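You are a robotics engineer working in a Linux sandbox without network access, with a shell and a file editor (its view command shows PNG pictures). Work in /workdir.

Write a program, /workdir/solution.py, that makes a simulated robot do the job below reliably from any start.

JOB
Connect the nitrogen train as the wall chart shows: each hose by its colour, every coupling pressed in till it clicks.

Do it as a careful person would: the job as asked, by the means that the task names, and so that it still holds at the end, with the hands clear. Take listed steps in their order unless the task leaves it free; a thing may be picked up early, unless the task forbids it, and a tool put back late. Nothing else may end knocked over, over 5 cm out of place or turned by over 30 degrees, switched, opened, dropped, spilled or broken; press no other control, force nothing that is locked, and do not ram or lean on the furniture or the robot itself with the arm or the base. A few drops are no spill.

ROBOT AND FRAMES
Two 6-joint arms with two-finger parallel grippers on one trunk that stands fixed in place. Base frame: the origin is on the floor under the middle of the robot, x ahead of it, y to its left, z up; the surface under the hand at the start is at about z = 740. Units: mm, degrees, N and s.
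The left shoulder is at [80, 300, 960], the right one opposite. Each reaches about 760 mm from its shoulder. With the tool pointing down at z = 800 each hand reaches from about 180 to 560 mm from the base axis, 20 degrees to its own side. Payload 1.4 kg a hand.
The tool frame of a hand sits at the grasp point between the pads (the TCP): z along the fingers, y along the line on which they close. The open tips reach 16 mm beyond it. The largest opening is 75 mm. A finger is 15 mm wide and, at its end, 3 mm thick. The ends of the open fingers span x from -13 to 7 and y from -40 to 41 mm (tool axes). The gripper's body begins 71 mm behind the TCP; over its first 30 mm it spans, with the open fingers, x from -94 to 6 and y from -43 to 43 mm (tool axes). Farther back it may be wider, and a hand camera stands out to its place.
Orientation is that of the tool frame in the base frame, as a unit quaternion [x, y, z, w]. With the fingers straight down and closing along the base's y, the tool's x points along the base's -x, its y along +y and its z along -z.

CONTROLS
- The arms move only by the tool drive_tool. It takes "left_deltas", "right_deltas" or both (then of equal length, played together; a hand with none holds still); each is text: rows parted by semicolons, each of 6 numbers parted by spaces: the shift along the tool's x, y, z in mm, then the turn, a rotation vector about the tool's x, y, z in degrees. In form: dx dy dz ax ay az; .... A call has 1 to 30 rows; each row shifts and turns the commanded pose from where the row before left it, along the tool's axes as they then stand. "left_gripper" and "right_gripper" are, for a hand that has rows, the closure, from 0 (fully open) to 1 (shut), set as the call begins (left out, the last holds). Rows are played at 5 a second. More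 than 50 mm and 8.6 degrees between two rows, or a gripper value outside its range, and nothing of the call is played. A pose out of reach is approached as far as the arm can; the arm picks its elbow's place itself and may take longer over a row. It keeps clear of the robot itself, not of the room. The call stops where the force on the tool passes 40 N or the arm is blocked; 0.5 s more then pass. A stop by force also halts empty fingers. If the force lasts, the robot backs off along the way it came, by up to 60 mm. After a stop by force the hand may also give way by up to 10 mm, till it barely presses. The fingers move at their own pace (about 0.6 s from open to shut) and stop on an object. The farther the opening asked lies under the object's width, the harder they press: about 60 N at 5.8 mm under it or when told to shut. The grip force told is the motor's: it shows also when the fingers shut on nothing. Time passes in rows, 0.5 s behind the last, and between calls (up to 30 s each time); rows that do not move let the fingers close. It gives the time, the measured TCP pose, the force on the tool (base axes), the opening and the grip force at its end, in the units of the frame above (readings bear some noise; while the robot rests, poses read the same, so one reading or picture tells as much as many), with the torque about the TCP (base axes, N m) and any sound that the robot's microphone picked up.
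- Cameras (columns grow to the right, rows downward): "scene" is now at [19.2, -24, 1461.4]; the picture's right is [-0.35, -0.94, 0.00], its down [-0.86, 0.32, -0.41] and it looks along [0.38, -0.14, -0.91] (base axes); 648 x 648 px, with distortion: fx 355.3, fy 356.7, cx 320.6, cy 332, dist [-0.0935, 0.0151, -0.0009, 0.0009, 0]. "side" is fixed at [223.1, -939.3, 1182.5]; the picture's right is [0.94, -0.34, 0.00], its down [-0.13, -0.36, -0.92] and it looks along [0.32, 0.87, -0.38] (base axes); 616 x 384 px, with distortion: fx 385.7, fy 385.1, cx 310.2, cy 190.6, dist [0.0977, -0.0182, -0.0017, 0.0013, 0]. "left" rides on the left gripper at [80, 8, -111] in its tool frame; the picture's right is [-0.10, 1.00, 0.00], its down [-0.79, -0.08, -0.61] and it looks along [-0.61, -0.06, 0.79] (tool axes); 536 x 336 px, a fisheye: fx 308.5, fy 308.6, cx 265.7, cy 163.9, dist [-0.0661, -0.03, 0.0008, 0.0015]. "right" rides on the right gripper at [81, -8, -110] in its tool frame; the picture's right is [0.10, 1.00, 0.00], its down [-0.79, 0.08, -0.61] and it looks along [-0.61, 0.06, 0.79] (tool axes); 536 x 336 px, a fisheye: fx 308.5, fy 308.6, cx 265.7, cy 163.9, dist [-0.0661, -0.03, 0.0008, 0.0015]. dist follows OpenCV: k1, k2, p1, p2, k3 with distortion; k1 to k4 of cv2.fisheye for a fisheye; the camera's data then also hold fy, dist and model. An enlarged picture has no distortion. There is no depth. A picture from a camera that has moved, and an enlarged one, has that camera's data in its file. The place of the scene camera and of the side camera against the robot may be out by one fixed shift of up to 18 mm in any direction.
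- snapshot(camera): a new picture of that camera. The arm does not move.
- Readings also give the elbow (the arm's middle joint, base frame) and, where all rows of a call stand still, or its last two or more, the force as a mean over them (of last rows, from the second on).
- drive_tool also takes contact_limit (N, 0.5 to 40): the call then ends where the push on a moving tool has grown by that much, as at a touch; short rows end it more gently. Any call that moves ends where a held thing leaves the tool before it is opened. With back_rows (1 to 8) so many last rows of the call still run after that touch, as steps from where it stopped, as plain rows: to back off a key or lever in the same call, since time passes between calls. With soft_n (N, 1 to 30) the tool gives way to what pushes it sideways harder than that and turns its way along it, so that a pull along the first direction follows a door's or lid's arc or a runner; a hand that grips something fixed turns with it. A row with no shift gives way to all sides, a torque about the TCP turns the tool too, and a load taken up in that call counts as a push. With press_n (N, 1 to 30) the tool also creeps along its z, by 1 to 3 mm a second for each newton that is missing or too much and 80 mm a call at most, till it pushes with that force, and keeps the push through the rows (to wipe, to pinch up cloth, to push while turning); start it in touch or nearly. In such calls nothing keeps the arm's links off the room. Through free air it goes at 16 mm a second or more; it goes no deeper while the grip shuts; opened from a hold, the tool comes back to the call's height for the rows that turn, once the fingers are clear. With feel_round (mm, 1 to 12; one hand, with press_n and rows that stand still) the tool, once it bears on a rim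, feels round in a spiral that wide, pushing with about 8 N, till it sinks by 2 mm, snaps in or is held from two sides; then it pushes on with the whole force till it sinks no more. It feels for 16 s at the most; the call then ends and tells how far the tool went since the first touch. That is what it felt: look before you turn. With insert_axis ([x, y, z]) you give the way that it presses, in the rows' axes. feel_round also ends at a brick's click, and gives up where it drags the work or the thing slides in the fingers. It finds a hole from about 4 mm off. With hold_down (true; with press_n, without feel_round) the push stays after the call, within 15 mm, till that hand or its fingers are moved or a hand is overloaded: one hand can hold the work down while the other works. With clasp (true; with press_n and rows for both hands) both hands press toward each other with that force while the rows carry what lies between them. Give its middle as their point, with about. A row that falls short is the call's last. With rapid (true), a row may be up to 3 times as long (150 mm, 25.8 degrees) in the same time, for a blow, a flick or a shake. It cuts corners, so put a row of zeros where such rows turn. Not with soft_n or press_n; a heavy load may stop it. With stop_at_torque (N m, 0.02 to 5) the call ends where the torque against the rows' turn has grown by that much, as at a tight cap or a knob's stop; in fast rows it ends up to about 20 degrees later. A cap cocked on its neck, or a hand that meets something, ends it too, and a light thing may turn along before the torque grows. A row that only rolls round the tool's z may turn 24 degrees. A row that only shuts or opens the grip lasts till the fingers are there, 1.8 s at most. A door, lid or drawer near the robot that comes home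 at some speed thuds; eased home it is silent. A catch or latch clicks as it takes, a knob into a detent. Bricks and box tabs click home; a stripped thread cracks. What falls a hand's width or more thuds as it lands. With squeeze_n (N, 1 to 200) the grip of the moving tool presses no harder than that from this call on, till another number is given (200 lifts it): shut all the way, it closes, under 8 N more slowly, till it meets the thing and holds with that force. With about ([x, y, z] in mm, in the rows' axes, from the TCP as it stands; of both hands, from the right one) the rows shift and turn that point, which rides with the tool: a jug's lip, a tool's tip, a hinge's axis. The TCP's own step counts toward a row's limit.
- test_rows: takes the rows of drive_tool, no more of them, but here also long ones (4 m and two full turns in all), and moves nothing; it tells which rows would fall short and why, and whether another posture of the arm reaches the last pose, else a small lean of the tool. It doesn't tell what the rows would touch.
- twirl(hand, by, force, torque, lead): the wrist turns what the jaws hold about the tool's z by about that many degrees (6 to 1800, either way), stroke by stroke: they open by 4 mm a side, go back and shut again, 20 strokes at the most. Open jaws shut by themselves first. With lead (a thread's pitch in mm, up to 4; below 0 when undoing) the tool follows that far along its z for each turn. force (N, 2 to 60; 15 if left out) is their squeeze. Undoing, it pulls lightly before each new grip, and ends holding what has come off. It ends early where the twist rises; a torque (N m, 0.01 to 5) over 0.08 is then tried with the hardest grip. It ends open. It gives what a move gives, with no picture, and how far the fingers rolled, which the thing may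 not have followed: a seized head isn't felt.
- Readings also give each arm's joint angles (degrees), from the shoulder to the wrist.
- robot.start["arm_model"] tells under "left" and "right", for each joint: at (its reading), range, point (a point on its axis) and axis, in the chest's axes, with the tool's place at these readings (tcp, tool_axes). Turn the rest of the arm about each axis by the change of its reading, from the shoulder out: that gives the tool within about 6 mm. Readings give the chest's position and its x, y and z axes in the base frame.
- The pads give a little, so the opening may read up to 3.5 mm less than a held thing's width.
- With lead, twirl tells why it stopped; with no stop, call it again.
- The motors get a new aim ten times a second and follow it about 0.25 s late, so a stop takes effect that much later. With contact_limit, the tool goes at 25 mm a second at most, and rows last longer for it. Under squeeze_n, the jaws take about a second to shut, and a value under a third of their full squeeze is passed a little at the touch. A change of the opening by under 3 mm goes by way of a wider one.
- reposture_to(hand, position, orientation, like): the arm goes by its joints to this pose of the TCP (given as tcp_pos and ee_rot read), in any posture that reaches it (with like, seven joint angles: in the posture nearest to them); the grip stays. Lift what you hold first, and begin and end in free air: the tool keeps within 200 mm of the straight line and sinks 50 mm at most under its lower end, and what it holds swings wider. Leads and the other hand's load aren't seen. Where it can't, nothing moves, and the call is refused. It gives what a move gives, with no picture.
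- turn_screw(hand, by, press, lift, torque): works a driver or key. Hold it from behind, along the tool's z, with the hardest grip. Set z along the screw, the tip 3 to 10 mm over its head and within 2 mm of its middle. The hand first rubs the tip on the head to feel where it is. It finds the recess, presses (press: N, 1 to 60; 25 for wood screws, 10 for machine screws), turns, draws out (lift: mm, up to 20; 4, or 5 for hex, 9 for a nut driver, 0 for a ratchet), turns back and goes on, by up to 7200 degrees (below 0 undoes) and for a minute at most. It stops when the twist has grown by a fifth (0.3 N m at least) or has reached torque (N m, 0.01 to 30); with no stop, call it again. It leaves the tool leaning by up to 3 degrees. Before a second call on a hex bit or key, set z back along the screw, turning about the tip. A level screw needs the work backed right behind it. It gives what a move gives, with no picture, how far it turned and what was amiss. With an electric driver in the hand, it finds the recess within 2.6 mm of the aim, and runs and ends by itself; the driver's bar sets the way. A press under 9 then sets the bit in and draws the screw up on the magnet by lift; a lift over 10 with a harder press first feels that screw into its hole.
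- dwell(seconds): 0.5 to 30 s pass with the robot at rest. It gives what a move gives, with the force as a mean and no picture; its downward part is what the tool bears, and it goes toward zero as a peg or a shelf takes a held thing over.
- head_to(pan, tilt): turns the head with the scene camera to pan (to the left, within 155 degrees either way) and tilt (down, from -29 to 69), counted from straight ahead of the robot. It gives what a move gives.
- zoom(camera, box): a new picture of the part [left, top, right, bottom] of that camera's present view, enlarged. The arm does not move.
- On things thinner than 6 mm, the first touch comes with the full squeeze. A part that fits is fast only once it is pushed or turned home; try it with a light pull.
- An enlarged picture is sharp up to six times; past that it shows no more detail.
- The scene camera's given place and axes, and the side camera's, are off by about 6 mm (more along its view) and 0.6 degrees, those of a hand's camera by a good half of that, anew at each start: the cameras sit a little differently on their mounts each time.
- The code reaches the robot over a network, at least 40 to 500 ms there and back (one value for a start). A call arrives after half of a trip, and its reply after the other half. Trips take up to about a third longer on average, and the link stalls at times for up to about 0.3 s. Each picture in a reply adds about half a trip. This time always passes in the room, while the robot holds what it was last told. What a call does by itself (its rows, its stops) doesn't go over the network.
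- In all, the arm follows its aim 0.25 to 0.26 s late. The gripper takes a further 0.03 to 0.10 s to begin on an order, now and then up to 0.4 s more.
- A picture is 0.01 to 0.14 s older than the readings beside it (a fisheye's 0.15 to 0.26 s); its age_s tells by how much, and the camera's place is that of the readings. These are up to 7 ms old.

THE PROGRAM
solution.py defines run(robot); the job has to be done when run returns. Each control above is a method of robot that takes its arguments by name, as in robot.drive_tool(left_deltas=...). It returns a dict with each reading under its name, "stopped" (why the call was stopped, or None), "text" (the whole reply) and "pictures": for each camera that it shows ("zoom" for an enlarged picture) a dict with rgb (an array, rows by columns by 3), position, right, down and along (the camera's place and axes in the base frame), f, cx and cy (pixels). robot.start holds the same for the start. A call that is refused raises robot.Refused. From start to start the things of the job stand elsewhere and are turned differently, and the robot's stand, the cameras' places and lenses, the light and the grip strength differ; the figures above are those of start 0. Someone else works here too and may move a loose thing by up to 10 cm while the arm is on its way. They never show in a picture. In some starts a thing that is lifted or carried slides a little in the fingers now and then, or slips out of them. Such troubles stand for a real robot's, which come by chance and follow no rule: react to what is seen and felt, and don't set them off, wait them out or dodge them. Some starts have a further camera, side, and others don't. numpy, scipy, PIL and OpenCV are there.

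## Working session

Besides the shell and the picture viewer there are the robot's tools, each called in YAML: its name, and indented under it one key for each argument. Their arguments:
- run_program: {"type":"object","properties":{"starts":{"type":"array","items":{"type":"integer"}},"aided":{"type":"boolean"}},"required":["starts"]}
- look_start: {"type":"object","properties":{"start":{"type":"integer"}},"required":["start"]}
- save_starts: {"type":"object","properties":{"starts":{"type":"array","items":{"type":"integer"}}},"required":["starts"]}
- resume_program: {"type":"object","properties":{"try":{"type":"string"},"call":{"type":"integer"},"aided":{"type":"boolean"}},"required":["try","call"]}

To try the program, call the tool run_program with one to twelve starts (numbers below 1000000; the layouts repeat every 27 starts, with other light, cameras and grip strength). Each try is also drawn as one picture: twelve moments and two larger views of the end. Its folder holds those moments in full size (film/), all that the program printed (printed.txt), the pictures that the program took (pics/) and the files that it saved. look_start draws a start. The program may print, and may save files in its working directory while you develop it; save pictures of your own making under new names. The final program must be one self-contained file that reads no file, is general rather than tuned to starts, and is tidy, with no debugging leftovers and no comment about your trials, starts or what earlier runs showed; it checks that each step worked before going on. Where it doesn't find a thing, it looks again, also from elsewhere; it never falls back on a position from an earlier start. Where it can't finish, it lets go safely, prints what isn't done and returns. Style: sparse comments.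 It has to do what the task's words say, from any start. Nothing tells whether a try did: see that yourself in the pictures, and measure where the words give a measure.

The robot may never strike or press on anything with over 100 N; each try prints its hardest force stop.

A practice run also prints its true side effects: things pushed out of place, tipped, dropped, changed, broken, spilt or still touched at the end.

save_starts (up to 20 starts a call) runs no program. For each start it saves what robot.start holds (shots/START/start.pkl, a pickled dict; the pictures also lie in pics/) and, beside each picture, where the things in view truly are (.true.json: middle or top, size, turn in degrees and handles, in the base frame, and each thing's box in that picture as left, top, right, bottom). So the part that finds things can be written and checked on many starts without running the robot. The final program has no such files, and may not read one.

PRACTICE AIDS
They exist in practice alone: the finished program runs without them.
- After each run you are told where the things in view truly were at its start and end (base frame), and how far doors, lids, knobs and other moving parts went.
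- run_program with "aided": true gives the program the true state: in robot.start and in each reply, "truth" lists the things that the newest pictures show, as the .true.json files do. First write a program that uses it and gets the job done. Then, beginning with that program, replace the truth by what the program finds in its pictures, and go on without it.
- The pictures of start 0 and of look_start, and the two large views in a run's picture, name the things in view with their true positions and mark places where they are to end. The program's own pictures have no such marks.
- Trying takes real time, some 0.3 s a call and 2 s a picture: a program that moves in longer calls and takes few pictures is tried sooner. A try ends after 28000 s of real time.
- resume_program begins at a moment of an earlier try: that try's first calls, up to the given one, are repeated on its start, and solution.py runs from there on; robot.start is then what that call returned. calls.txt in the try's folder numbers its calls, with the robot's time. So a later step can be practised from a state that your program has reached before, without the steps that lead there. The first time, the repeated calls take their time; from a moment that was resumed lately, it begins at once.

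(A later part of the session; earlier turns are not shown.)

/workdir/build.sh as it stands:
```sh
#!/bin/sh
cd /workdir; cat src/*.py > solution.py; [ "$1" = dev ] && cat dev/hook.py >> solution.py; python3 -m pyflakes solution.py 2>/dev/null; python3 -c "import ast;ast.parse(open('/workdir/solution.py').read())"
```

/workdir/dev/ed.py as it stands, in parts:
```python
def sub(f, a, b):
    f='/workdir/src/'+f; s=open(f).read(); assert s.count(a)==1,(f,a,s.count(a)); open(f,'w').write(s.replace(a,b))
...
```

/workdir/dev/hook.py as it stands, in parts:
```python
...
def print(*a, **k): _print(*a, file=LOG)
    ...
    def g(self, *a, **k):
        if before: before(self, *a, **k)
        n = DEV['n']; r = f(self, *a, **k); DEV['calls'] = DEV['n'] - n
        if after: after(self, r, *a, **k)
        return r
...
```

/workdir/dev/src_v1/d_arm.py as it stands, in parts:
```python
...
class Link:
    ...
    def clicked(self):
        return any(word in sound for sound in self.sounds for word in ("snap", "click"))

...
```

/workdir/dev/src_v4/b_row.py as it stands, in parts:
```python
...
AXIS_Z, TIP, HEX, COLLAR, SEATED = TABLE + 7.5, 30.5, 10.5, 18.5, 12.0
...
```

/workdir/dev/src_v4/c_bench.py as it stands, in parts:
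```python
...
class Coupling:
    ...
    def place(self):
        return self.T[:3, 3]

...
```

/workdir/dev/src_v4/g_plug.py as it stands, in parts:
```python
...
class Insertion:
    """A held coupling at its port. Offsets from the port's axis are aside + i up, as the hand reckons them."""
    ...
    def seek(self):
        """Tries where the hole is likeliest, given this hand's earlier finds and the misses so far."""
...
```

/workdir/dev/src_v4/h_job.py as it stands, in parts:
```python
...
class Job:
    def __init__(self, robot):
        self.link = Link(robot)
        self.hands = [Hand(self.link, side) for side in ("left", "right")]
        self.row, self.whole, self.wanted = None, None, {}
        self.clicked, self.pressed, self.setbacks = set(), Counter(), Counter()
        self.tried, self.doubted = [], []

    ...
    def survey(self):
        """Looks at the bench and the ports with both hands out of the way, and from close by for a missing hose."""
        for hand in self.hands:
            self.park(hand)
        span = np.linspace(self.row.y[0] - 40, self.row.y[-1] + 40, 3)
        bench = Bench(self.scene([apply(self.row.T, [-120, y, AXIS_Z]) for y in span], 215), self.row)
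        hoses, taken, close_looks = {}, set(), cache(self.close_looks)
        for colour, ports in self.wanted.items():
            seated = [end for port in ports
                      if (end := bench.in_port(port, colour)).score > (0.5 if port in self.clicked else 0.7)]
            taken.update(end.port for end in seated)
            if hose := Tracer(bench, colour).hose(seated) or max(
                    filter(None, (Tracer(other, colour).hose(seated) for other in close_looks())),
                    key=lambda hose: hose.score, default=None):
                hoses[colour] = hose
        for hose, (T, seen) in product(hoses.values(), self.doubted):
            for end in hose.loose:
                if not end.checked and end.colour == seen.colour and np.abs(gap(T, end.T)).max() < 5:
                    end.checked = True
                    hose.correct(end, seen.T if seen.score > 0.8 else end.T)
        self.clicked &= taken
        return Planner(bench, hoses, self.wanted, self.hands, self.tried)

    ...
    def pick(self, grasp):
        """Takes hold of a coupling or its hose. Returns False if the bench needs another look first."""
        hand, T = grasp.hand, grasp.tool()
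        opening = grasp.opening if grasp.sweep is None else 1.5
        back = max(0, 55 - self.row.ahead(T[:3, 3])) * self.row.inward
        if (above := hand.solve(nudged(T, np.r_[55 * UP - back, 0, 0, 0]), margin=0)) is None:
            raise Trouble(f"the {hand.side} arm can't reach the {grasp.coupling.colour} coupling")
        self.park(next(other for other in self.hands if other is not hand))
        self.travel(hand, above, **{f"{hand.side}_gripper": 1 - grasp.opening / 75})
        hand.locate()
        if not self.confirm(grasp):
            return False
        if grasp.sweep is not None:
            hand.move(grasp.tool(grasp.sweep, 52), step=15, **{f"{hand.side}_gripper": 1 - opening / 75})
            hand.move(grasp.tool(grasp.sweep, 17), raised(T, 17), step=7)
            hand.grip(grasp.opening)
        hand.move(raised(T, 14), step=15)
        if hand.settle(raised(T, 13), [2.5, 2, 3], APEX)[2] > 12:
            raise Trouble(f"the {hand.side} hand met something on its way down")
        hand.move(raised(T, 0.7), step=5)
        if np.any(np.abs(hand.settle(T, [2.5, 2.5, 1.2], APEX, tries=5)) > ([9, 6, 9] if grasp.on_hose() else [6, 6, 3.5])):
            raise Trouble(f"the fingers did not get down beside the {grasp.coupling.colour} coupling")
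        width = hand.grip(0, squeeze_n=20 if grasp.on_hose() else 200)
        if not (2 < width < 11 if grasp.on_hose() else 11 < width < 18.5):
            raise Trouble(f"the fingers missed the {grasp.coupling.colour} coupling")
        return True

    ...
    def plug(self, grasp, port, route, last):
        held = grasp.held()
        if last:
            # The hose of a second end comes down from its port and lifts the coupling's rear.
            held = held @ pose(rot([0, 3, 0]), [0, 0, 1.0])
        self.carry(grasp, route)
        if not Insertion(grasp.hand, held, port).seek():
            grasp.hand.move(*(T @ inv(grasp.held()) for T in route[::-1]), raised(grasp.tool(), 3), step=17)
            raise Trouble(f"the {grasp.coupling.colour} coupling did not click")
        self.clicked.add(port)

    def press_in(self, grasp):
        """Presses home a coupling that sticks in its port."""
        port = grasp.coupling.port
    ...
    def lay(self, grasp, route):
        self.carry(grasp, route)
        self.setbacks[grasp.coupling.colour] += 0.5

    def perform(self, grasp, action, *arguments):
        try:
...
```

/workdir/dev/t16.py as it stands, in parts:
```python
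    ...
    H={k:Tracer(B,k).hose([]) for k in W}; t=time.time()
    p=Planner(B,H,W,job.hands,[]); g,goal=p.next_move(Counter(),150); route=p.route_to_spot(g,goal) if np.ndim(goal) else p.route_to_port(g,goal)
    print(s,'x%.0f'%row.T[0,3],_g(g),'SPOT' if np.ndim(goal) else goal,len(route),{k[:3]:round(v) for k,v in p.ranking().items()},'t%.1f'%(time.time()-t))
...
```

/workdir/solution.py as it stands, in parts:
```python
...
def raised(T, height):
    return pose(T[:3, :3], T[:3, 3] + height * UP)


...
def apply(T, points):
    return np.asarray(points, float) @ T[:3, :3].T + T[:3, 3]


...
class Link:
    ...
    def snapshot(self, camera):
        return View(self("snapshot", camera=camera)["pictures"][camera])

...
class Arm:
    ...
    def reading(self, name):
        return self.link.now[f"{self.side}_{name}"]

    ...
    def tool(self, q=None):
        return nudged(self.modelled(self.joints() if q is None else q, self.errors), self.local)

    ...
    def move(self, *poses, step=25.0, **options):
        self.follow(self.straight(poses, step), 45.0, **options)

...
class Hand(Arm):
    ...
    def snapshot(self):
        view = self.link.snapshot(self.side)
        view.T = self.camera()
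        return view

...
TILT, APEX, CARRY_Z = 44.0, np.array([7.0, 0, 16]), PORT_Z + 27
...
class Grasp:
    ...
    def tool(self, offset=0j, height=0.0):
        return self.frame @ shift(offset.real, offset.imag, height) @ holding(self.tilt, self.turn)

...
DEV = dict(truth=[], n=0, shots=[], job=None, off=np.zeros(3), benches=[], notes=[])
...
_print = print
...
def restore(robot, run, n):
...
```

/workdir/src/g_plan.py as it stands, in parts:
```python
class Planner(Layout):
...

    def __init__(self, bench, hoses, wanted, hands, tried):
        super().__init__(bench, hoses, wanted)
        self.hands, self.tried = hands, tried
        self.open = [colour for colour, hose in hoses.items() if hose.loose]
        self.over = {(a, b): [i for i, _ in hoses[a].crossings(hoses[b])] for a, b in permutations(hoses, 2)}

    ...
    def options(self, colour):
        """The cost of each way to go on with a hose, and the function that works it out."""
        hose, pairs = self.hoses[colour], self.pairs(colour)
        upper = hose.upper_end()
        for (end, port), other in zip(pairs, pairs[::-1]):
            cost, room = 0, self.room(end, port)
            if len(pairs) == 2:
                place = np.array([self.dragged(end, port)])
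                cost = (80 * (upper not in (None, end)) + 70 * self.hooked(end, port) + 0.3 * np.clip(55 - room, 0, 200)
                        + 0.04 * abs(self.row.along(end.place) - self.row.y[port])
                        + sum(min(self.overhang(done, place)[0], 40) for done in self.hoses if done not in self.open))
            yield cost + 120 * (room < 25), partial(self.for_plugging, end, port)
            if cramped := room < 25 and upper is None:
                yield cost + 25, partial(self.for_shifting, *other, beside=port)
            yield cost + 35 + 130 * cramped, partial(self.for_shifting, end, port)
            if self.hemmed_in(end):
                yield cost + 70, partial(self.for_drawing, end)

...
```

```bash
cd /workdir; grep -B6 -A4 '  !' runs/041_start439/log.txt | cut -c1-220 | head -50; echo ======; cut -c1-200 runs/041_start447/log.txt | awk '/black/&&/PLUG|LAY/{p=1} p' | grep -v "settle\|locate" | head -120; grep -c thud runs/041_*/log.txt
```

```text
[26 26s] calib left True 8 [3, 4, 4, 8, 5, 4, 1, 3] [  0.1   1.    1.2   2.7   0.6   1.4  25.5 -20.1   2.1  -4.3  -1.9  -4.4  -0.1   2.7  -5.2  -0.1   0.3  -0.1]
[43 49s] calib right True 8 [2, 4, 4, 7, 5, 3, 2, 4] [ -0.5  -0.5  -0.2  -2.3   1.2  -1.8  -8.8 -15.6  -5.5  -2.4   0.9  -4.9   3.4   0.6   0.1  -0.3   0.1   0.1]
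[47 54s] SURVEY 1 red(85,19,-28) red(109,-25,-30) yel(160,-463,22) yel(123,-495,24) gre(86,-267,32) gre(61,-310,32) blu(139,-154,36) blu(110,-194,38) bla(132,-567,-24) bla(158,-614,-24)  
[47 54s] PLUG left red(109,-25,-30) st-3 tilt44 turn0 open32 cost-5 sweep None retreat (0,0) 3 False route 4
[52 62s]   ! None stopped in row 3 (left hand): the force on the tool passed its limit at 40 N (the readings are from after the stop); the commanded pose is now the measured one []
the left arm: stopped in row 3 (left hand): the force on the tool passed its limit at 40 N (the readings are from after the stop); the commanded pose is now the measured one; trying again
[59 70s] SURVEY 2 red(85,19,-28) red(109,-25,-30) yel(160,-463,22) yel(123,-495,24) gre(86,-267,32) gre(61,-310,32) blu(140,-154,38) blu(110,-194,38) bla(132,-567,-24) bla(158,-614,-24)  
[59 70s] PLUG right green(61,-310,32) st-3 tilt44 turn0 open32 cost-1 sweep None retreat (0,0) 8 False route 4
[62 78s]    seen 0.98 [-4.3 -0.3  0.   0. ]
--
[152 203s]    haul [3.3 3.1 1.7 1.  1.4 1.2] true-nom [-1.9  2.3 -1. ] yaw 1 pitch -1
[161 212s]    probe 4 -0.7,0.4 -> 0.7,0.8 3N:2.1 12N:3.0 0N:-0.2 pull 1.2 true-nom [-0.8  1.  -1.9] yaw 1 pitch -5 
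[169 224s]    probe 4 -2.7,-0.2 -> -2.0,1.4 3N:3.8 12N:9.9 21N:12.2 pull 1.0 true-nom [-0.3  0.8 -2.4] yaw 0 pitch -6 SNAP
[175 232s] SURVEY 6 red(85,19,-28) red(109,-25,-30) blu(140,-154,38) blu(110,-194,38) bla(133,-567,-22) bla(157,-614,-24) 4:11.5 7:12.5 5:11.5 8:12.5 
[175 232s] PLUG right black(133,-567,-22) st-3 tilt44 turn-18 open36 cost9 sweep (0,0) retreat (0,0) 6 False route 6
[184 246s]    grip 15.1 miss [-1.9 -0.4 -0.4] true-nom [5.7 2.4 0.6] yaw 3 pitch -1
[186 248s]   ! None stopped in row 4 (right hand): the held thing left the tool; the commanded pose is now the measured one []
[186 248s]    haul [1.] true-nom [  9.4   3.6 -61. ] yaw -9 pitch 0
the right arm: stopped in row 4 (right hand): the held thing left the tool; the commanded pose is now the measured one; trying again
[193 254s] SURVEY 7 red(85,19,-28) red(109,-25,-30) blu(140,-154,38) blu(110,-194,38) bla(120,-567,-34) bla(156,-613,-38) 4:11.5 7:12.5 5:11.5 8:12.5 
[193 254s] PLUG left blue(140,-154,38) st-3 tilt44 turn18 open36 cost9 sweep None retreat (0,0) 0 False route 4
======
[220 313s] PLUG right black(109,-671,24) st-3 tilt44 turn0 open32 cost-9 sweep None retreat (0,0) 9 False route 4
[223 318s]    seen 0.89 [-1.8 -0.3  0.   8. ]
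[227 323s]    grip 15.0 miss [-0.9 -0.4  0.7] true-nom [ 2.2  2.9 -1.4] yaw 0 pitch 0
[230 328s]    haul [0.6 0.6 0.9] true-nom [-1.1 -0.2 -0.4] yaw 1 pitch 0
[238 337s]    probe 9 0.2,1.8 -> 1.9,0.8 3N:1.2 12N:2.3 0N:-0.4 pull 0.9 true-nom [-1.2 -0.1 -0.5] yaw 1 pitch 0 
[246 350s]    probe 9 -1.5,3.2 -> -0.6,2.7 3N:1.9 12N:6.1 21N:12.8 pull 0.7 true-nom [-1.2  2.9 -1.5] yaw 1 pitch 1 SNAP
[252 356s] SURVEY 8 blu(78,-122,-14) blu(102,-162,-16) bla(86,-583,32) 1:12.5 3:12.5 4:12.5 7:12.0 5:11.5 8:12.0 9:12.5 
[252 356s] PLUG right black(86,-583,32) st-3 tilt44 turn0 open32 cost-1 sweep (0,0) retreat (-22,0) 6 True route 6
[264 373s]    grip 15.0 miss [ 0.4 -1.3  0.8] true-nom [8.  1.9 0.5] yaw -1 pitch -2
[266 376s]   ! None stopped in row 5 (right hand): the held thing left the tool; the commanded pose is now the measured one []
[266 376s]    haul [1.] true-nom [ -7.4  -6.1 -32.3] yaw -11 pitch -15
the right arm: stopped in row 5 (right hand): the held thing left the tool; the commanded pose is now the measured one; trying again
[273 384s] SURVEY 9 blu(78,-122,-14) blu(102,-162,-16) bla(81,-591,36) 1:12.5 3:12.5 4:12.5 7:12.0 5:11.5 8:12.0 9:12.5 
[273 384s] PLUG right black(81,-591,36) st-6 tilt44 turn0 open32 cost6 sweep None retreat (-8,0) 6 True route 4
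[276 390s]    seen 0.83 [-3.7 17.7 22.   4. ]
[280 394s] SURVEY 10 blu(78,-122,-18) blu(102,-162,-16) bla(94,-579,40) 1:12.5 3:12.5 4:12.5 7:12.5 5:11.5 8:12.0 9:12.5 
[280 394s] PLUG right black(94,-579,40) st-3 tilt44 turn0 open32 cost-4 sweep None retreat (-24,0) 6 True route 4
[285 404s]    grip 15.0 miss [-1.4 -0.6 -0.6] true-nom [0.1 1.4 6.8] yaw -3 pitch -15
[289 410s]    haul [0.3 0.5 0.1 0.1] true-nom [-1.1  1.5  7.1] yaw -2 pitch -15
[297 419s]    probe 6 0.1,1.9 -> -2.9,1.1 3N:2.5 12N:3.6 0N:1.2 pull 0.1 true-nom [-1.1  1.5  7.1] yaw -2 pitch -15 
[305 429s]    probe 6 1.8,2.8 -> -0.6,2.5 3N:2.4 12N:3.4 0N:1.5 pull 0.8 true-nom [-0.5 -1.5  6.5] yaw -3 pitch -21 
[313 439s]    probe 6 3.2,0.8 -> 3.2,0.8 3N:2.1 12N:3.4 0N:1.1 pull 1.1 true-nom [-0.7 -1.   6.6] yaw -2 pitch -21 
[321 450s]    probe 6 1.1,-0.9 -> 0.4,-1.0 3N:2.4 12N:3.2 0N:1.2 pull 1.1 true-nom [ 0.1 -1.5  6.6] yaw -3 pitch -21 
[329 460s]    probe 6 2.0,5.1 -> -0.1,4.8 3N:2.7 12N:3.5 0N:1.4 pull 0.8 true-nom [-0.7 -1.2  5.7] yaw -2 pitch -21 
[337 470s]    probe 6 3.9,4.2 -> 2.1,3.8 3N:2.4 12N:3.4 0N:1.5 pull 0.8 true-nom [-0.8 -1.1  6.3] yaw -2 pitch -22 
[345 480s]    probe 6 -1.4,5.2 -> -2.6,5.6 3N:2.6 12N:3.4 0N:1.1 pull 1.0 true-nom [-0.8 -1.1  5.9] yaw -3 pitch -21 
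[353 491s]    probe 6 -0.5,-2.5 -> -1.7,-2.9 3N:2.4 12N:3.6 0N:-0.5 pull 0.6 true-nom [-1.  -1.3  6.1] yaw -3 pitch -21 
[361 501s]    probe 6 2.9,7.6 -> 1.7,7.4 3N:2.5 12N:3.6 0N:1.2 pull 0.5 true-nom [-0.6 -0.8  6.3] yaw -2 pitch -21 
[369 511s]    probe 6 3.8,-2.4 -> 2.3,-2.2 3N:2.5 12N:3.5 0N:1.5 pull 0.9 true-nom [-0.6 -1.4  6.1] yaw -3 pitch -21 
[377 521s]    probe 6 1.5,1.0 -> -0.1,0.4 3N:2.4 12N:3.6 0N:0.9 pull 0.8 true-nom [ 0.1 -1.   6.4] yaw -3 pitch -20 
[385 531s]    probe 6 6.5,4.2 -> 6.8,4.0 3N:2.5 12N:3.7 0N:1.5 pull 0.7 true-nom [-0.3 -1.2  5.9] yaw -3 pitch -20 
the black coupling did not click; trying again
[393 544s] SURVEY 11 blu(78,-122,-18) blu(102,-162,-16) bla(73,-590,14) 1:12.5 3:12.5 4:12.5 7:12.5 5:11.5 8:12.0 9:12.5 
[393 544s] PLUG right black(73,-590,14) st-6 tilt44 turn0 open32 cost0 sweep None retreat (0,0) 6 True route 4
[396 550s]    seen 0.90 [-12.9  17.   28.    6.5]
[400 553s] SURVEY 12 blu(78,-122,-14) blu(102,-162,-16) bla(90,-576,20) 1:12.5 3:12.5 4:12.5 7:12.5 5:11.5 8:12.0 9:12.5 
[400 553s] PLUG right black(90,-576,20) st1 tilt44 turn0 open32 cost-1 sweep None retreat (0,0) 6 True route 4
[405 562s]    grip 15.3 miss [-1.6 -0.2 -0.7] true-nom [-0.4  1.8  4.5] yaw -2 pitch -17
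[408 567s]    haul [0.5 0.3 0.5] true-nom [0.1 0.4 4.9] yaw -2 pitch -17
[416 577s]    probe 6 0.1,1.9 -> -1.7,1.3 3N:2.0 12N:3.1 0N:0.8 pull 0.5 true-nom [0.6 0.1 5.2] yaw -2 pitch -17 
[424 587s]    probe 6 1.8,3.2 -> -0.2,2.9 3N:2.4 12N:3.3 0N:1.3 pull 0.6 true-nom [-0.3 -1.2  4.4] yaw -3 pitch -23 
[432 596s]    probe 6 2.8,0.2 -> 3.3,-0.4 3N:2.0 12N:3.1 0N:1.0 pull 0.8 true-nom [-0.4 -1.5  3.8] yaw -3 pitch -23 
[440 607s]    probe 6 2.6,4.4 -> 1.6,3.9 3N:2.3 12N:3.4 0N:1.0 pull 0.9 true-nom [-0.4 -1.   4.8] yaw -3 pitch -22 
[448 617s]    probe 6 0.8,-0.6 -> -1.1,-0.4 3N:2.3 12N:3.5 0N:1.3 pull 0.7 true-nom [-0.2 -1.2  4.2] yaw -3 pitch -23 
[456 628s]    probe 6 -0.7,5.6 -> -1.2,5.1 3N:2.3 12N:3.2 0N:0.9 pull 0.6 true-nom [-0.3 -1.3  5. ] yaw -3 pitch -23 
[464 638s]    probe 6 1.5,-2.3 -> 0.7,-3.9 3N:1.9 12N:3.2 0N:1.0 pull 0.6 true-nom [-0.2 -1.2  4.7] yaw -4 pitch -23 
[472 648s]    probe 6 4.5,3.3 -> 5.1,4.9 3N:1.9 12N:3.4 0N:1.4 pull 0.8 true-nom [ 0.5 -0.7  4.6] yaw -4 pitch -23 
[480 658s]    probe 6 2.3,0.8 -> 1.3,1.9 3N:2.2 12N:3.3 0N:1.5 pull 0.9 true-nom [ 0.  -1.1  4. ] yaw -4 pitch -24 
[488 668s]    probe 6 -3.9,2.4 -> -4.5,2.1 3N:2.1 12N:3.3 0N:1.1 pull 1.2 true-nom [ 0.3 -0.7  3.8] yaw -4 pitch -22 
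[496 678s]    probe 6 1.7,7.3 -> 0.6,6.9 3N:2.3 12N:3.4 0N:1.2 pull 0.6 true-nom [-0.1 -1.3  4.1] yaw -4 pitch -24 
[504 688s]    probe 6 -2.1,-2.5 -> -3.1,-2.4 3N:2.2 12N:3.3 0N:1.0 pull 0.7 true-nom [-0.5 -1.1  4.7] yaw -4 pitch -24 
the black coupling did not click; trying again
[513 700s] SURVEY 13 blu(78,-122,-14) blu(102,-162,-16) bla(69,-586,12) 1:12.5 3:12.5 4:12.5 7:12.0 5:11.5 8:12.0 9:12.5 
[513 700s] PLUG right black(69,-586,12) st-3 tilt44 turn0 open32 cost-0 sweep (0,0) retreat (-7,0) 6 True route 6
[516 706s]    seen 0.89 [-13.6  16.4  28.    5.5]
[520 710s] SURVEY 14 blu(78,-122,-14) blu(102,-162,-16) bla(86,-572,17) 1:12.5 3:12.5 4:12.5 7:12.0 5:11.5 8:12.0 9:12.0 
[520 710s] PLUG right black(86,-572,17) st-3 tilt44 turn-18 open36 cost12 sweep None retreat (0,0) 6 True route 4
[525 718s]    grip 15.0 miss [-1.4 -0.5 -0.5] true-nom [-0.4  2.3  6. ] yaw 0 pitch -18
[528 723s]    haul [0.5 0.3 0.5] true-nom [1.  0.5 6. ] yaw 1 pitch -18
[537 734s]    probe 6 0.1,1.9 -> -1.7,1.0 3N:1.4 12N:2.2 0N:-0.3 pull 0.7 true-nom [ 1.4 -1.1  6.5] yaw 1 pitch -23 
[545 744s]    probe 6 1.8,3.3 -> 0.6,2.9 3N:1.2 12N:2.2 0N:0.2 pull 1.6 true-nom [ 0.5 -1.6  5.8] yaw 1 pitch -24 
[553 754s]    probe 6 2.5,-0.1 -> 0.9,-1.0 3N:1.4 12N:2.3 0N:-0.2 pull 1.0 true-nom [ 1.  -0.8  5.8] yaw 1 pitch -23 
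[561 764s]    probe 6 0.2,5.5 -> -1.2,3.9 3N:1.2 12N:2.4 0N:-0.3 pull 0.8 true-nom [ 1.3 -0.8  5.3] yaw 1 pitch -24 
[569 774s]    probe 6 4.4,3.0 -> 3.6,2.3 3N:1.4 12N:2.3 0N:0.3 pull 0.5 true-nom [ 0.5 -1.4  5.8] yaw 1 pitch -24 
[577 784s]    probe 6 2.6,6.8 -> 0.9,5.9 3N:1.4 12N:2.4 0N:0.4 pull 0.9 true-nom [ 1.3 -0.6  5.7] yaw 1 pitch -23 
[585 794s]    probe 6 -0.6,-1.2 -> -2.2,-2.7 3N:1.5 12N:2.4 0N:0.4 pull 1.2 true-nom [ 1.  -1.   5.8] yaw 1 pitch -24 
[593 804s]    probe 6 -2.5,4.1 -> -2.6,3.6 3N:1.2 12N:2.3 0N:0.5 pull 2.1 true-nom [ 0.7 -1.7  6.3] yaw 1 pitch -24 
[601 814s]    probe 6 4.0,-0.2 -> 2.3,-2.0 3N:1.2 12N:2.3 0N:-0.4 pull 1.0 true-nom [ 0.8 -1.   5.5] yaw 1 pitch -24 
[609 824s]    probe 6 -0.7,8.7 -> -1.3,6.4 3N:1.1 12N:2.2 0N:0.0 pull 0.7 true-nom [ 0.9 -1.7  6. ] yaw 0 pitch -23 
[617 834s]    probe 6 -3.4,2.1 -> -4.1,1.8 3N:1.5 12N:2.3 0N:0.1 pull 1.7 true-nom [ 1.  -0.9  6. ] yaw 1 pitch -23 
[625 844s]    probe 6 5.0,6.6 -> 3.1,6.2 3N:1.2 12N:2.4 0N:0.1 pull 0.7 true-nom [ 0.6 -1.5  5.7] yaw 1 pitch -24 
the black coupling did not click; trying again
[633 855s] SURVEY 15 blu(78,-122,-14) blu(102,-162,-16) bla(62,-585,10) 1:12.5 3:12.5 4:12.5 7:12.0 5:11.5 8:12.0 9:12.0 
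[633 855s] LAY left blue(78,-122,-14) st-3 tilt44 turn0 open32 cost-2 sweep None retreat (0,0) route 4
[640 866s]    grip 15.3 miss [-0.5  0.9 -0.1] true-nom [ 0.3 -2.2 -0.7] yaw -2 pitch -1
[642 869s]    haul [1.2 0.4] true-nom [ 0.  -3.  -0.3] yaw -2 pitch -1
[648 876s] SURVEY 16 blu(67,-73,-0) blu(100,-162,-22) bla(63,-585,10) 1:12.5 3:12.5 4:12.5 7:12.0 5:11.5 8:12.0 9:12.0 
[648 876s] PLUG right black(63,-585,10) st-3 tilt44 turn0 open32 cost-2 sweep (0,0) retreat (-6,0) 6 True route 6
[651 881s]    seen 0.86 [-15.7  17.7  28.    8. ]
[655 884s] SURVEY 17 blu(67,-74,-2) blu(100,-162,-22) bla(81,-570,18) 1:12.5 3:12.5 4:12.5 7:12.0 5:11.5 8:12.0 9:12.0 
[655 884s] PLUG right black(81,-570,18) st1 tilt44 turn0 open32 cost14 sweep None retreat (0,0) 6 True route 4
[660 894s]    grip 15.3 miss [-2.  -0.5 -0.8] true-nom [0.1 2.8 7.8] yaw -3 pitch -18
[663 899s]    haul [0.7 0.4 0.4] true-nom [ 0.6 -0.3  7.6] yaw -3 pitch -18
[672 909s]    probe 6 0.1,1.9 -> -0.1,0.2 3N:1.8 12N:3.1 0N:0.8 pull 0.7 true-nom [ 0.3 -0.7  7.7] yaw -3 pitch -24 
[680 919s]    probe 6 0.1,4.1 -> -1.7,3.8 3N:2.0 12N:3.3 0N:0.9 pull 0.8 true-nom [ 0.7 -1.   7. ] yaw -3 pitch -24 
[688 929s]    probe 6 2.3,3.5 -> 2.5,3.5 3N:1.8 12N:3.3 0N:0.9 pull 0.7 true-nom [ 0.7 -1.3  7.3] yaw -3 pitch -24 
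[696 939s]    probe 6 3.0,0.2 -> 2.0,-0.9 3N:2.0 12N:3.1 0N:0.8 pull 1.0 true-nom [ 0.3 -1.1  6.9] yaw -3 pitch -24 
[704 949s]    probe 6 -2.3,1.1 -> -3.8,0.1 3N:2.0 12N:3.2 0N:1.1 pull 1.3 true-nom [-0.2 -0.7  7.4] yaw -3 pitch -24 
[712 959s]    probe 6 1.5,6.7 -> 0.4,5.9 3N:1.8 12N:3.1 0N:0.9 pull 1.0 true-nom [-0.4 -1.   7.1] yaw -3 pitch -24 
[720 969s]    probe 6 1.1,2.8 -> -0.8,3.0 3N:2.3 12N:3.4 0N:0.9 pull 1.4 true-nom [ 0.5 -1.1  7.4] yaw -3 pitch -24 
[728 980s]    probe 6 0.5,-2.1 -> -0.7,-3.4 3N:2.1 12N:3.2 0N:0.9 pull 1.7 true-nom [ 0.5 -1.1  7.3] yaw -3 pitch -24 
[736 990s]    probe 6 5.4,2.2 -> 4.1,2.8 3N:1.9 12N:3.1 0N:0.8 pull 1.2 true-nom [ 0.4 -1.6  7.2] yaw -3 pitch -24 
[744 1000s]    probe 6 -1.6,6.7 -> -3.2,6.6 3N:2.2 12N:3.3 0N:1.0 pull 1.8 true-nom [-0.1 -0.6  7.4] yaw -3 pitch -24 
[752 1010s]    probe 6 4.4,7.1 -> 2.8,6.5 3N:2.1 12N:3.2 0N:0.8 pull 1.5 true-nom [-0.2 -1.5  6.9] yaw -3 pitch -24 
[760 1020s]    probe 6 -3.0,3.3 -> -4.0,2.5 3N:2.4 12N:3.2 0N:0.9 pull 1.3 true-nom [ 0.1 -1.   6.8] yaw -3 pitch -23 
the black coupling did not click; trying again
[768 1032s] SURVEY 18 blu(67,-74,-2) blu(100,-162,-22) bla(58,-582,10) 1:12.5 3:12.5 4:12.5 7:12.0 5:11.5 8:12.0 9:12.0 
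[768 1032s] PLUG left blue(100,-162,-22) st-3 tilt44 turn0 open32 cost-2 sweep None retreat (0,0) 2 False route 4
[774 1042s]    grip 15.0 miss [-0.   0.5  0.1] true-nom [-0.2 -0.4 -0.7] yaw -0 pitch -1
[777 1046s]    haul [0.5 0.4 0.8] true-nom [-2.3 -2.7  0.5] yaw -0 pitch 1
[786 1056s]    probe 2 -0.3,-0.3 -> 0.6,1.0 3N:4.6 12N:6.0 0N:4.1 pull 0.8 true-nom [-2.2 -1.6  0.5] yaw -0 pitch -1 
[794 1066s]    probe 2 -1.2,-2.3 -> -0.9,-0.5 3N:4.5 12N:5.7 0N:3.6 pull 0.9 true-nom [-1.3  0.6  0.9] yaw -0 pitch 1 
[802 1076s]    probe 2 -0.1,-4.4 -> -0.2,-2.9 3N:4.4 12N:5.7 0N:3.5 pull 1.0 true-nom [-1.4  1.2  0.6] yaw -0 pitch -1 
[810 1086s]    probe 2 -2.5,1.5 -> -4.4,3.4 3N:4.7 12N:5.9 0N:1.7 pull 0.7 true-nom [-1.1  0.6 -0. ] yaw -0 pitch -1 
[818 1097s]    probe 2 0.4,2.2 -> -0.7,3.9 3N:4.5 12N:6.0 0N:3.8 pull 0.7 true-nom [-1.6  0.3  0.6] yaw -0 pitch -1 
[826 1109s]    probe 2 3.5,-2.9 -> 3.4,-0.7 3N:4.9 12N:12.5 21N:16.0 pull 0.5 true-nom [-1.7  0.4  0.4] yaw -0 pitch -1 SNAP
[832 1117s] SURVEY 19 blu(42,-67,12) bla(58,-582,10) 1:12.5 3:12.5 4:12.5 7:12.0 5:11.5 8:12.0 2:12.0 9:12.0 
[832 1117s] PLUG left blue(42,-67,12) st-6 tilt44 turn0 open32 cost-2 sweep None retreat (0,0) 0 True route 6
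[841 1131s]    grip 15.0 miss [ 2.1 -1.5  0. ] true-nom [-3.2 -1.8 -0.8] yaw 0 pitch -2
[848 1143s]    haul [0.5 1.2 1.7 1.4 1.1 1.4 0.7] true-nom [-3.7 -1.8 -0.2] yaw -0 pitch -1
[858 1157s]    probe 0 0.7,-0.4 -> 1.0,2.4 3N:6.5 12N:14.0 21N:17.8 pull 0.6 true-nom [-2.8 -1.1 -0.5] yaw 0 pitch -6 SNAP
[864 1163s] SURVEY 20 bla(58,-582,10) 1:12.5 3:12.5 4:12.5 7:12.0 5:11.5 8:12.0 0:12.0 2:12.0 9:12.0 
[864 1163s] PLUG right black(58,-582,10) st-3 tilt44 turn0 open32 cost-0 sweep (0,0) retreat (-24,0) 6 True route 6
[867 1168s]    seen 0.76 [-15.7  18.5  28.    6.5]
[871 1172s] SURVEY 21 bla(59,-581,10) 1:12.5 3:12.5 4:12.5 7:12.0 5:11.5 8:12.0 0:12.0 2:12.0 9:12.0 
[871 1172s] PLUG right black(59,-581,10) st-6 tilt44 turn0 open32 cost1 sweep (0,0) retreat (-24,0) 6 True route 6
[886 1191s]    grip 0.0 miss [ 3.1 -1.3  3.4] true-nom [-9.6 37.9  8.9] yaw 16 pitch 7
the fingers missed the black coupling; trying again
[893 1198s] SURVEY 22 bla(77,-537,38) 1:12.5 3:12.5 4:12.5 7:12.0 5:11.5 8:11.0 0:12.0 2:12.0 9:12.0 
[893 1198s] PLUG right black(77,-537,38) st-3 tilt44 turn0 open32 cost-1 sweep (0,-0) retreat (-9,0) 6 True route 6
runs/041_start401/log.txt:0
runs/041_start412/log.txt:0
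runs/041_start439/log.txt:0
runs/041_start442/log.txt:0
runs/041_start445/log.txt:0
runs/041_start447/log.txt:0
runs/041_start449/log.txt:0
runs/041_start452/log.txt:0
runs/041_start455/log.txt:0
runs/041_start458/log.txt:0
runs/041_start460/log.txt:0
runs/041_start466/log.txt:0
```

```bash
cd /workdir; cat > dev/t36.py <<'E'
import glob,re
from collections import Counter
rows=[]
for f in sorted(glob.glob('/workdir/runs/03[7-9]_*/log.txt')+glob.glob('/workdir/runs/04*/log.txt')):
    T=open(f).read(); B=re.split(r'(?=\[\d+ \d+s\] (?:PLUG|LAY|PRESS))',T); z=0
    for b in B[1:]:
        kind=b.split()[2]; m=re.search(r'seen ([\d.]+) \[([^\]]*)\]',b); g=re.search(r'grip .* pitch (-?\d+)',b)
        if g and kind=='PLUG':
            rows.append((f.split('/')[-2],b.split()[0],z,int(g.group(1)),b.count('probe'),'SNAP' in b,'did not click' in b))
        z=float(m.group(2).split()[2]) if m and not g and float(m.group(1))>0.8 else 0
print(len(rows))
for r in rows:
    if r[2]>4 or abs(r[3])>8 or r[6]: print(r)
E
python3 dev/t36.py; sed -n 46,56p runs/041_start439/calls.txt; ls runs/041_start439/pics | sed -n '/04[89]\|05[0-3]/p'
```

```text
638
('037_start221', '[84', 0, -1, 12, False, True)
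('037_start229', '[324', 0, 14, 1, True, False)
('037_start233', '[406', 0, -3, 1, False, True)
('037_start233', '[450', 0, 2, 12, False, True)
('037_start233', '[582', 0, -2, 12, False, True)
('037_start233', '[710', 0, 2, 1, False, True)
('037_start233', '[750', 0, 7, 1, False, True)
('037_start260', '[426', 0, -16, 12, False, True)
('037_start260', '[579', 0, -3, 1, False, True)
('037_start260', '[617', 0, -2, 1, False, True)
('037_start260', '[666', 0, -8, 12, False, True)
('037_start260', '[793', 0, 2, 12, False, True)
('037_start260', '[923', 0, 10, 3, True, False)
('038_start287', '[284', 0, 0, 12, False, True)
('038_start288', '[397', 10.0, 10, 8, True, False)
('038_start296', '[451', 0, 16, 1, True, False)
('038_start314', '[253', 0, 0, 12, False, True)
('038_start341', '[302', 0, 0, 12, False, True)
('039_start382', '[184', 0, 10, 2, True, False)
('039_start389', '[203', 0, 10, 1, True, False)
('040_start398', '[489', 22.0, -1, 1, True, False)
('040_start431', '[511', 0, 9, 0, False, False)
('041_start442', '[302', 0, -1, 12, False, True)
('041_start447', '[280', 22.0, -15, 12, False, True)
('041_start447', '[400', 28.0, -17, 12, False, True)
('041_start447', '[520', 28.0, -18, 12, False, True)
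('041_start447', '[655', 28.0, -18, 12, False, True)
('041_start447', '[900', 0.0, 10, 1, False, True)
('041_start449', '[323', 0, 0, 12, False, True)
('041_start452', '[191', 0, 9, 2, True, False)
('041_start455', '[101', 0, 11, 3, True, False)
('041_start458', '[427', 0, 9, 1, True, False)
46 53.8 s zoom
47 53.9 s zoom
48 59.3 s drive_tool
49 59.4 s snapshot
50 59.6 s zoom
51 60.8 s drive_tool
52 62.2 s drive_tool
53 63.4 s drive_tool
54 65.2 s drive_tool
55 68.9 s drive_tool
56 69.7 s reposture_to
048_right.json
048_right.png
051_right.json
051_right.png
053_zoom.json
053_zoom.png
```

```bash
cd /workdir; grep -A3 "PLUG left\|LAY left" runs/041_start439/log.txt | cut -c1-170 | head -40; grep -h "passed its limit" runs/03[5-9]*/log.txt runs/04*/log.txt | grep '!' | cut -c1-130; grep -l "passed its limit" runs/03[5-9]*/log.txt runs/04*/log.txt; sed -n 44,58p runs/041_start439/calls.txt | head -0; head -c 600 runs/041_start439/calls.txt
```

```text
[47 54s] PLUG left red(109,-25,-30) st-3 tilt44 turn0 open32 cost-5 sweep None retreat (0,0) 3 False route 4
[52 62s]   ! None stopped in row 3 (left hand): the force on the tool passed its limit at 40 N (the readings are from after the stop); the commanded pose is now the measu
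the left arm: stopped in row 3 (left hand): the force on the tool passed its limit at 40 N (the readings are from after the stop); the commanded pose is now the measured 
[59 70s] SURVEY 2 red(85,19,-28) red(109,-25,-30) yel(160,-463,22) yel(123,-495,24) gre(86,-267,32) gre(61,-310,32) blu(140,-154,38) blu(110,-194,38) bla(132,-567,-24) bl
--
[193 254s] PLUG left blue(140,-154,38) st-3 tilt44 turn18 open36 cost9 sweep None retreat (0,0) 0 False route 4
[199 263s]    grip 15.1 miss [-1.7  0.1  0.1] true-nom [3.3 1.2 0.1] yaw 1 pitch -1
[203 269s]    haul [0.9 0.8 0.7 0.5] true-nom [ 7.3 -0.3  0.2] yaw 1 pitch 0
[211 281s]    probe 0 0.0,0.0 -> 0.9,-0.4 3N:-2.6 12N:2.3 21N:6.3 pull 0.5 true-nom [6.2 0.  0. ] yaw 1 pitch 0 SNAP
--
[217 288s] PLUG left blue(83,-109,-48) st-3 tilt44 turn0 open32 cost-3 sweep None retreat (0,0) 2 True route 4
[219 294s]    locate 3 [ 2.5 -1.   0.1  0.  -0.   0. ]
[223 298s]    grip 15.1 miss [-1.9  0.   0.3] true-nom [ 0.8  0.8 -0.1] yaw 0 pitch -0
[226 303s]    haul [1.1 0.6 0.6] true-nom [-1.   0.1 -0.2] yaw -1 pitch -0
--
[248 331s] LAY left red(109,-24,-30) st-3 tilt15 turn0 open32 cost2 sweep None retreat (0,0) route 4
[254 340s]    grip 15.1 miss [-0.7  0.4 -0. ] true-nom [ 1.1  0.5 -0.4] yaw 0 pitch -0
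[256 344s]    haul [0.3 0.3] true-nom [0.1 0.7 0.2] yaw 0 pitch -1
[262 351s] SURVEY 10 red(84,11,14) red(90,-86,-6) bla(120,-567,-34) bla(156,-614,-38) 4:11.5 7:12.5 5:11.5 8:12.5 0:11.5 2:11.5 
--
[331 440s] PLUG left red(84,11,12) st-3 tilt44 turn0 open32 cost14 sweep (-7,-4) retreat (-18,-4) 1 False route 4
[343 456s]    grip 15.7 miss [0.2 0.1 0.5] true-nom [-3.  -0.9 -1. ] yaw 1 pitch -0
[346 460s]    haul [1.7 0.2 0.6] true-nom [-3.9 -0.4  0.5] yaw 1 pitch -1
[354 471s]    probe 1 0.6,-0.0 -> 1.6,0.5 3N:4.1 12N:7.2 21N:16.1 pull 0.6 true-nom [-3.8  0.3  1.1] yaw 1 pitch -1 SNAP
--
[361 479s] PLUG left red(57,-105,-24) st-6 tilt44 turn0 open32 cost-2 sweep None retreat (0,0) 3 True route 6
[371 493s]    grip 15.1 miss [-2.1  0.7 -0.2] true-nom [ 2.  -0.1  0.8] yaw -1 pitch 0
[379 504s]    haul [0.8 0.4 0.4 0.4 1.1 1.4 0.2 0.4] true-nom [-0.4 -0.2  1. ] yaw -1 pitch -1
[387 515s]    probe 3 0.9,0.1 -> 2.5,0.7 3N:3.6 12N:10.5 21N:12.8 pull 0.4 true-nom [-0.7 -0.3  0.6] yaw -1 pitch -1 SNAP
[195 279s]   ! None stopped in row 1 (right hand): the force on the tool passed its limit at 40 N (the readings are from after the
[541 826s]   ! None stopped in row 9 (right hand): the force on the tool passed its limit at 44 N (the readings are from after the
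[52 62s]   ! None stopped in row 3 (left hand): the force on the tool passed its limit at 40 N (the readings are from after the st
runs/037_start229/log.txt
runs/039_start385/log.txt
runs/041_start439/log.txt
1 2.2 s drive_tool
2 3.0 s reposture_to
3 5.5 s drive_tool
4 6.3 s reposture_to
5 7.5 s head_to
6 7.5 s snapshot
7 7.6 s zoom
8 7.7 s zoom
9 7.8 s zoom
10 9.4 s zoom
11 11.7 s drive_tool
12 11.7 s snapshot
13 13.6 s drive_tool
14 13.7 s snapshot
15 15.5 s drive_tool
16 15.5 s snapshot
17 17.3 s drive_tool
18 17.4 s snapshot
19 19.2 s drive_tool
20 19.2 s snapshot
21 21.3 s drive_tool
22 21.4 s snapshot
23 22.6 s drive_tool
24 22.6 s snapshot
25 26.4 s drive_tool
26 26.5 s snapshot
27 32.1 s drive_tool
28 34.1 s drive_tool
29 34.1 s snapshot
30 36.0 s drive_tool
31 36.0 s snapshot
32 37.8 s dri
```

```bash
cd /workdir; ./build.sh dev; cat >> solution.py <<'E'

def run(robot):
    job = restore(robot, '041_start439', 51); g = DEV['g']; h = g.hand; T = g.tool()
    def rep(s): _print(s, np.round(apply(h.tool(), APEX) - apply(T, APEX), 1), h.reading('force'), h.reading('wrist_torque'), h.reading('joint angles'), h.reading('elbow'), h.reading('tcp_pos'))
    rep('start')
    robot.snapshot(camera='scene')
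    try: robot.snapshot(camera='side')
    except Exception: pass
    for z in (10, 7, 4, 2, 0.7):
        try: h.move(raised(T, z), step=5)
        except Trouble as t: _print(t)
        rep(z)
    robot.snapshot(camera='scene'); robot.snapshot(camera='left')
E
```

```text
(no output)
```

resume_program:
  try: "041_start439"
  call: 51
  aided: true

```text
start 439: the program ran to its end; ended at 65 s after 9 calls; force stops 0; side effects: none; picture: runs/042_start439/film.png
truly, at the start (base frame, mm): blue hose middle [259.0, 55.0, 743.0]; blue coupling middle [325.0, 136.0, 747.0], turned -53.0 degrees; blue coupling middle [355.0, 96.0, 747.0], turned -53.0 degrees; red hose middle [279.0, 330.0, 743.0]; red coupling middle [380.0, 304.0, 747.0], turned -118.0 degrees; red coupling middle [356.0, 260.0, 747.0], turned -118.0 degrees; yellow hose middle [232.0, -233.0, 747.0]; yellow coupling middle [306.0, -173.0, 747.0], turned -68.0 degrees; yellow coupling middle [343.0, -206.0, 748.0], turned -67.0 degrees; green hose middle [304.0, -50.0, 743.0]; green coupling middle [379.0, 22.0, 747.0], turned -60.0 degrees; green coupling middle [405.0, -21.0, 747.0], turned -60.0 degrees; black hose middle [229.0, -264.0, 743.0]; black coupling middle [334.0, -283.0, 747.0], turned -114.0 degrees; black coupling middle [308.0, -330.0, 747.0], turned -114.0 degrees
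truly, at the end (base frame, mm): blue hose middle [259.0, 55.0, 743.0]; blue coupling middle [325.0, 136.0, 747.0], turned -53.0 degrees; blue coupling middle [355.0, 96.0, 747.0], turned -53.0 degrees; red hose middle [279.0, 330.0, 743.0]; red coupling middle [380.0, 304.0, 747.0], turned -118.0 degrees; red coupling middle [356.0, 260.0, 747.0], turned -118.0 degrees; yellow hose middle [232.0, -233.0, 747.0]; yellow coupling middle [306.0, -173.0, 747.0], turned -68.0 degrees; yellow coupling middle [343.0, -206.0, 748.0], turned -67.0 degrees; green hose middle [304.0, -50.0, 743.0]; green coupling middle [379.0, 22.0, 747.0], turned -60.0 degrees; green coupling middle [405.0, -21.0, 747.0], turned -60.0 degrees; black hose middle [229.0, -264.0, 743.0]; black coupling middle [334.0, -283.0, 747.0], turned -114.0 degrees; black coupling middle [308.0, -330.0, 747.0], turned -114.0 degrees
start [-1.2 -1.9 12.5] [0.0, 0.8, 3.1] [0.05, 0.02, -0.03] [-2.2, 12.1, 0.0, 165.1, -41.1, 66.9, -25.8] [135.1, 303.1, 1217.9] [343.3, 263.1, 780.3]
10 [0.3 0.9 7.6] [-1.5, -0.4, -0.9] [0.01, 0.0, -0.02] [-2.5, 14.2, 0.0, 164.9, -43.1, 67.1, -25.9] [144.8, 304.3, 1216.0] [344.9, 266.0, 775.4]
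7 [0.6 0.1 5.1] [-0.6, -1.0, -1.5] [0.0, -0.03, 0.02] [-2.4, 15.4, 0.0, 164.9, -44.4, 67.1, -25.9] [150.0, 303.9, 1214.9] [345.2, 265.1, 772.9]
4 [-2.3  0.1  1.2] [-0.7, -0.1, 1.9] [0.0, 0.01, 0.03] [-2.5, 16.6, 0.0, 165.0, -44.9, 67.1, -26.1] [154.9, 304.0, 1213.0] [342.7, 265.2, 768.8]
2 [-2.9 -0.6 -0.4] [-2.9, 1.0, 6.0] [-0.06, 0.15, -0.06] [-2.3, 17.2, 0.0, 165.1, -45.6, 67.1, -26.0] [158.0, 304.0, 1211.8] [342.1, 264.4, 767.2]
0.7 [-2.8 -0.5 -0.4] [-4.3, 1.9, 6.8] [-0.1, 0.09, -0.08] [-2.3, 17.2, 0.0, 165.1, -45.6, 67.2, -25.9] [158.0, 304.0, 1211.8] [342.2, 264.5, 767.2]
```

```bash
cd /workdir; cat > /tmp/e.py <<'E'
exec(open('/workdir/dev/ed.py').read())
sub('h_job.py','hand.move(raised(T, 0.7), step=5)','hand.move(raised(T, 0.7), step=3)')
sub('g_plan.py','''    def __init__(self, bench, hoses, wanted, hands, tried):
        super().__init__(bench, hoses, wanted)
        self.hands, self.tried = hands, tried
''','''    def __init__(self, bench, hoses, wanted, hands, tried, balked):
        super().__init__(bench, hoses, wanted)
        self.hands, self.tried, self.balked = hands, tried, balked
''')
sub('g_plan.py','''            yield cost + 120 * (room < 25), partial(self.for_plugging, end, port)
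''','''            # An end that rests on a hose is gripped askew, so it is better laid flat first.
            askew = 30 * self.balked[colour] + 50 * (end.place[2] > AXIS_Z + 15)
            yield cost + askew + 120 * (room < 25), partial(self.for_plugging, end, port)
''')
sub('h_job.py','self.clicked, self.pressed, self.setbacks = set(), Counter(), Counter()','self.clicked, self.pressed, self.setbacks, self.balked = set(), Counter(), Counter(), Counter()')
sub('h_job.py','self.hands, self.tried)','self.hands, self.tried, self.balked)')
sub('h_job.py','''        if not Insertion(grasp.hand, held, port).seek():
''','''        if not Insertion(grasp.hand, held, port).seek():
            self.balked[grasp.coupling.colour] += 1
''')
sub('h_job.py','''        self.clicked.add(port)

    def press_in''','''        self.clicked.add(port)
        self.balked[grasp.coupling.colour] = 0

    def press_in''')
sub('h_job.py','''        self.setbacks[grasp.coupling.colour] += 0.5
''','''        self.setbacks[grasp.coupling.colour] += 0.5
        self.balked[grasp.coupling.colour] = 0
''')
E
python3 /tmp/e.py; sed -i 's/p=Planner(B,H,W,job.hands,\[\])/p=Planner(B,H,W,job.hands,[],Counter())/' dev/t16.py
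grep -n "AXIS_Z" src/*.py | head -40; cut -c1-200 runs/041_start447/log.txt | grep -v "settle\|locate" | sed -n '/SURVEY 22/,/PRESS/p' | head -40;  python3 sheet.py 041_start447 8 25
```

```text
src/b_row.py:5:AXIS_Z, TIP, HEX, COLLAR, SEATED = TABLE + 7.5, 30.5, 10.5, 18.5, 12.0
src/c_bench.py:51:            places = on_level(eye, self.place, AXIS_Z + changes[:, 3]) + changes[:, :3] * [1, 1, 0]
src/c_bench.py:85:        self.corner = apply(row.T, [4, row.y[0] + 200, AXIS_Z])
src/c_bench.py:113:        return flat(on_level(self.eye, points, AXIS_Z))
src/c_bench.py:141:                kept.append(Coupling(colour, level([x, y, AXIS_Z], heading), score))
src/c_hose.py:37:        self.points = on_level(bench.eye, lifted(self.line, AXIS_Z), z)
src/c_hose.py:56:        place = np.r_[points.mean(0)[:2], end.place[2] if station > -60 else AXIS_Z]
src/c_hose.py:80:        self.points = on_level(self.bench.eye, lifted(self.line, AXIS_Z), np.maximum(self.points[:, 2], z))
src/c_hose.py:155:        unseen = Coupling(self.colour, level(lifted(points[-1] + COLLAR * way, AXIS_Z), np.angle(way, deg=True)), 0)
src/g_plan.py:164:        spots = (level([*frames[i, :2], AXIS_Z], frames[i, 2]) for i in order[np.argsort(cost[order])] if cost[i] < 1000)
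src/g_plan.py:214:        z = CARRY_Z if np.any(np.abs(way - flat(hanging)) < 35) else AXIS_Z + 24
src/g_plan.py:215:        return [*self.lift(grasp, z), raised(spot, z - AXIS_Z), raised(spot, 2)]
src/g_plan.py:229:            askew = 30 * self.balked[colour] + 50 * (end.place[2] > AXIS_Z + 15)
src/h_job.py:97:        bench = Bench(self.scene([apply(self.row.T, [-120, y, AXIS_Z]) for y in span], 215), self.row)
[893 1198s] SURVEY 22 bla(77,-537,38) 1:12.5 3:12.5 4:12.5 7:12.0 5:11.5 8:11.0 0:12.0 2:12.0 9:12.0 
[893 1198s] PLUG right black(77,-537,38) st-3 tilt44 turn0 open32 cost-1 sweep (0,-0) retreat (-9,0) 6 True route 6
[896 1204s]    seen 0.94 [  6.1   2.9   0.  -13.5]
[900 1208s] SURVEY 23 bla(74,-531,24) 1:12.5 3:12.5 4:12.5 7:12.0 5:11.5 8:11.0 0:12.0 2:12.0 9:12.0 
[900 1208s] PLUG right black(74,-531,24) st-6 tilt44 turn0 open32 cost5 sweep (0,-0) retreat (-17,0) 6 True route 6
[913 1226s]    grip 15.6 miss [ 2.8 -0.6  1.2] true-nom [-10.6   1.7   0.6] yaw 2 pitch 10
[920 1237s]    haul [2.3 2.2 2.9 2.  2.2 2.  0.9] true-nom [-11.9   0.4   0.4] yaw 1 pitch 10
[928 1247s]    probe 6 0.1,1.9 -> -0.3,10.3 3N:12.4 12N:14.1 0N:11.9 pull 0.9 true-nom [-11.6   0.1   0.5] yaw 1 pitch 10 
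the black coupling did not click; trying again
[937 1263s] SURVEY 24 bla(81,-535,30) 1:12.5 3:12.5 4:12.5 7:12.0 5:11.5 8:10.5 0:12.0 2:12.0 9:12.0 
[937 1263s] PLUG right black(81,-535,30) st-6 tilt44 turn18 open36 cost15 sweep (0,-0) retreat (-6,0) 6 True route 6
[951 1282s]    grip 13.5 miss [ 1.4 -0.7  1.6] true-nom [ 3.   1.2 -2. ] yaw -4 pitch 1
[957 1292s]    haul [2.1 0.9 0.9 1.1 1.5 0.6] true-nom [ 0.8  1.2 -2.6] yaw -2 pitch 1
[965 1304s]    probe 6 0.1,1.9 -> -1.9,3.4 3N:2.0 12N:8.3 21N:11.1 pull 0.6 true-nom [ 1.4  0.8 -2.4] yaw -2 pitch 1 SNAP
[971 1312s] SURVEY 25  1:12.5 3:12.5 4:12.5 7:12.0 5:11.5 8:10.5 0:12.0 2:12.0 6:12.0 9:12.5 
[971 1312s] TRUE 498 498 498 498 498 498 498 498 497 498
[971 1312s] PRESS left blue(18,26,0) st-3 tilt44 turn0 open30 cost0 sweep None retreat (0,0) route 0
```

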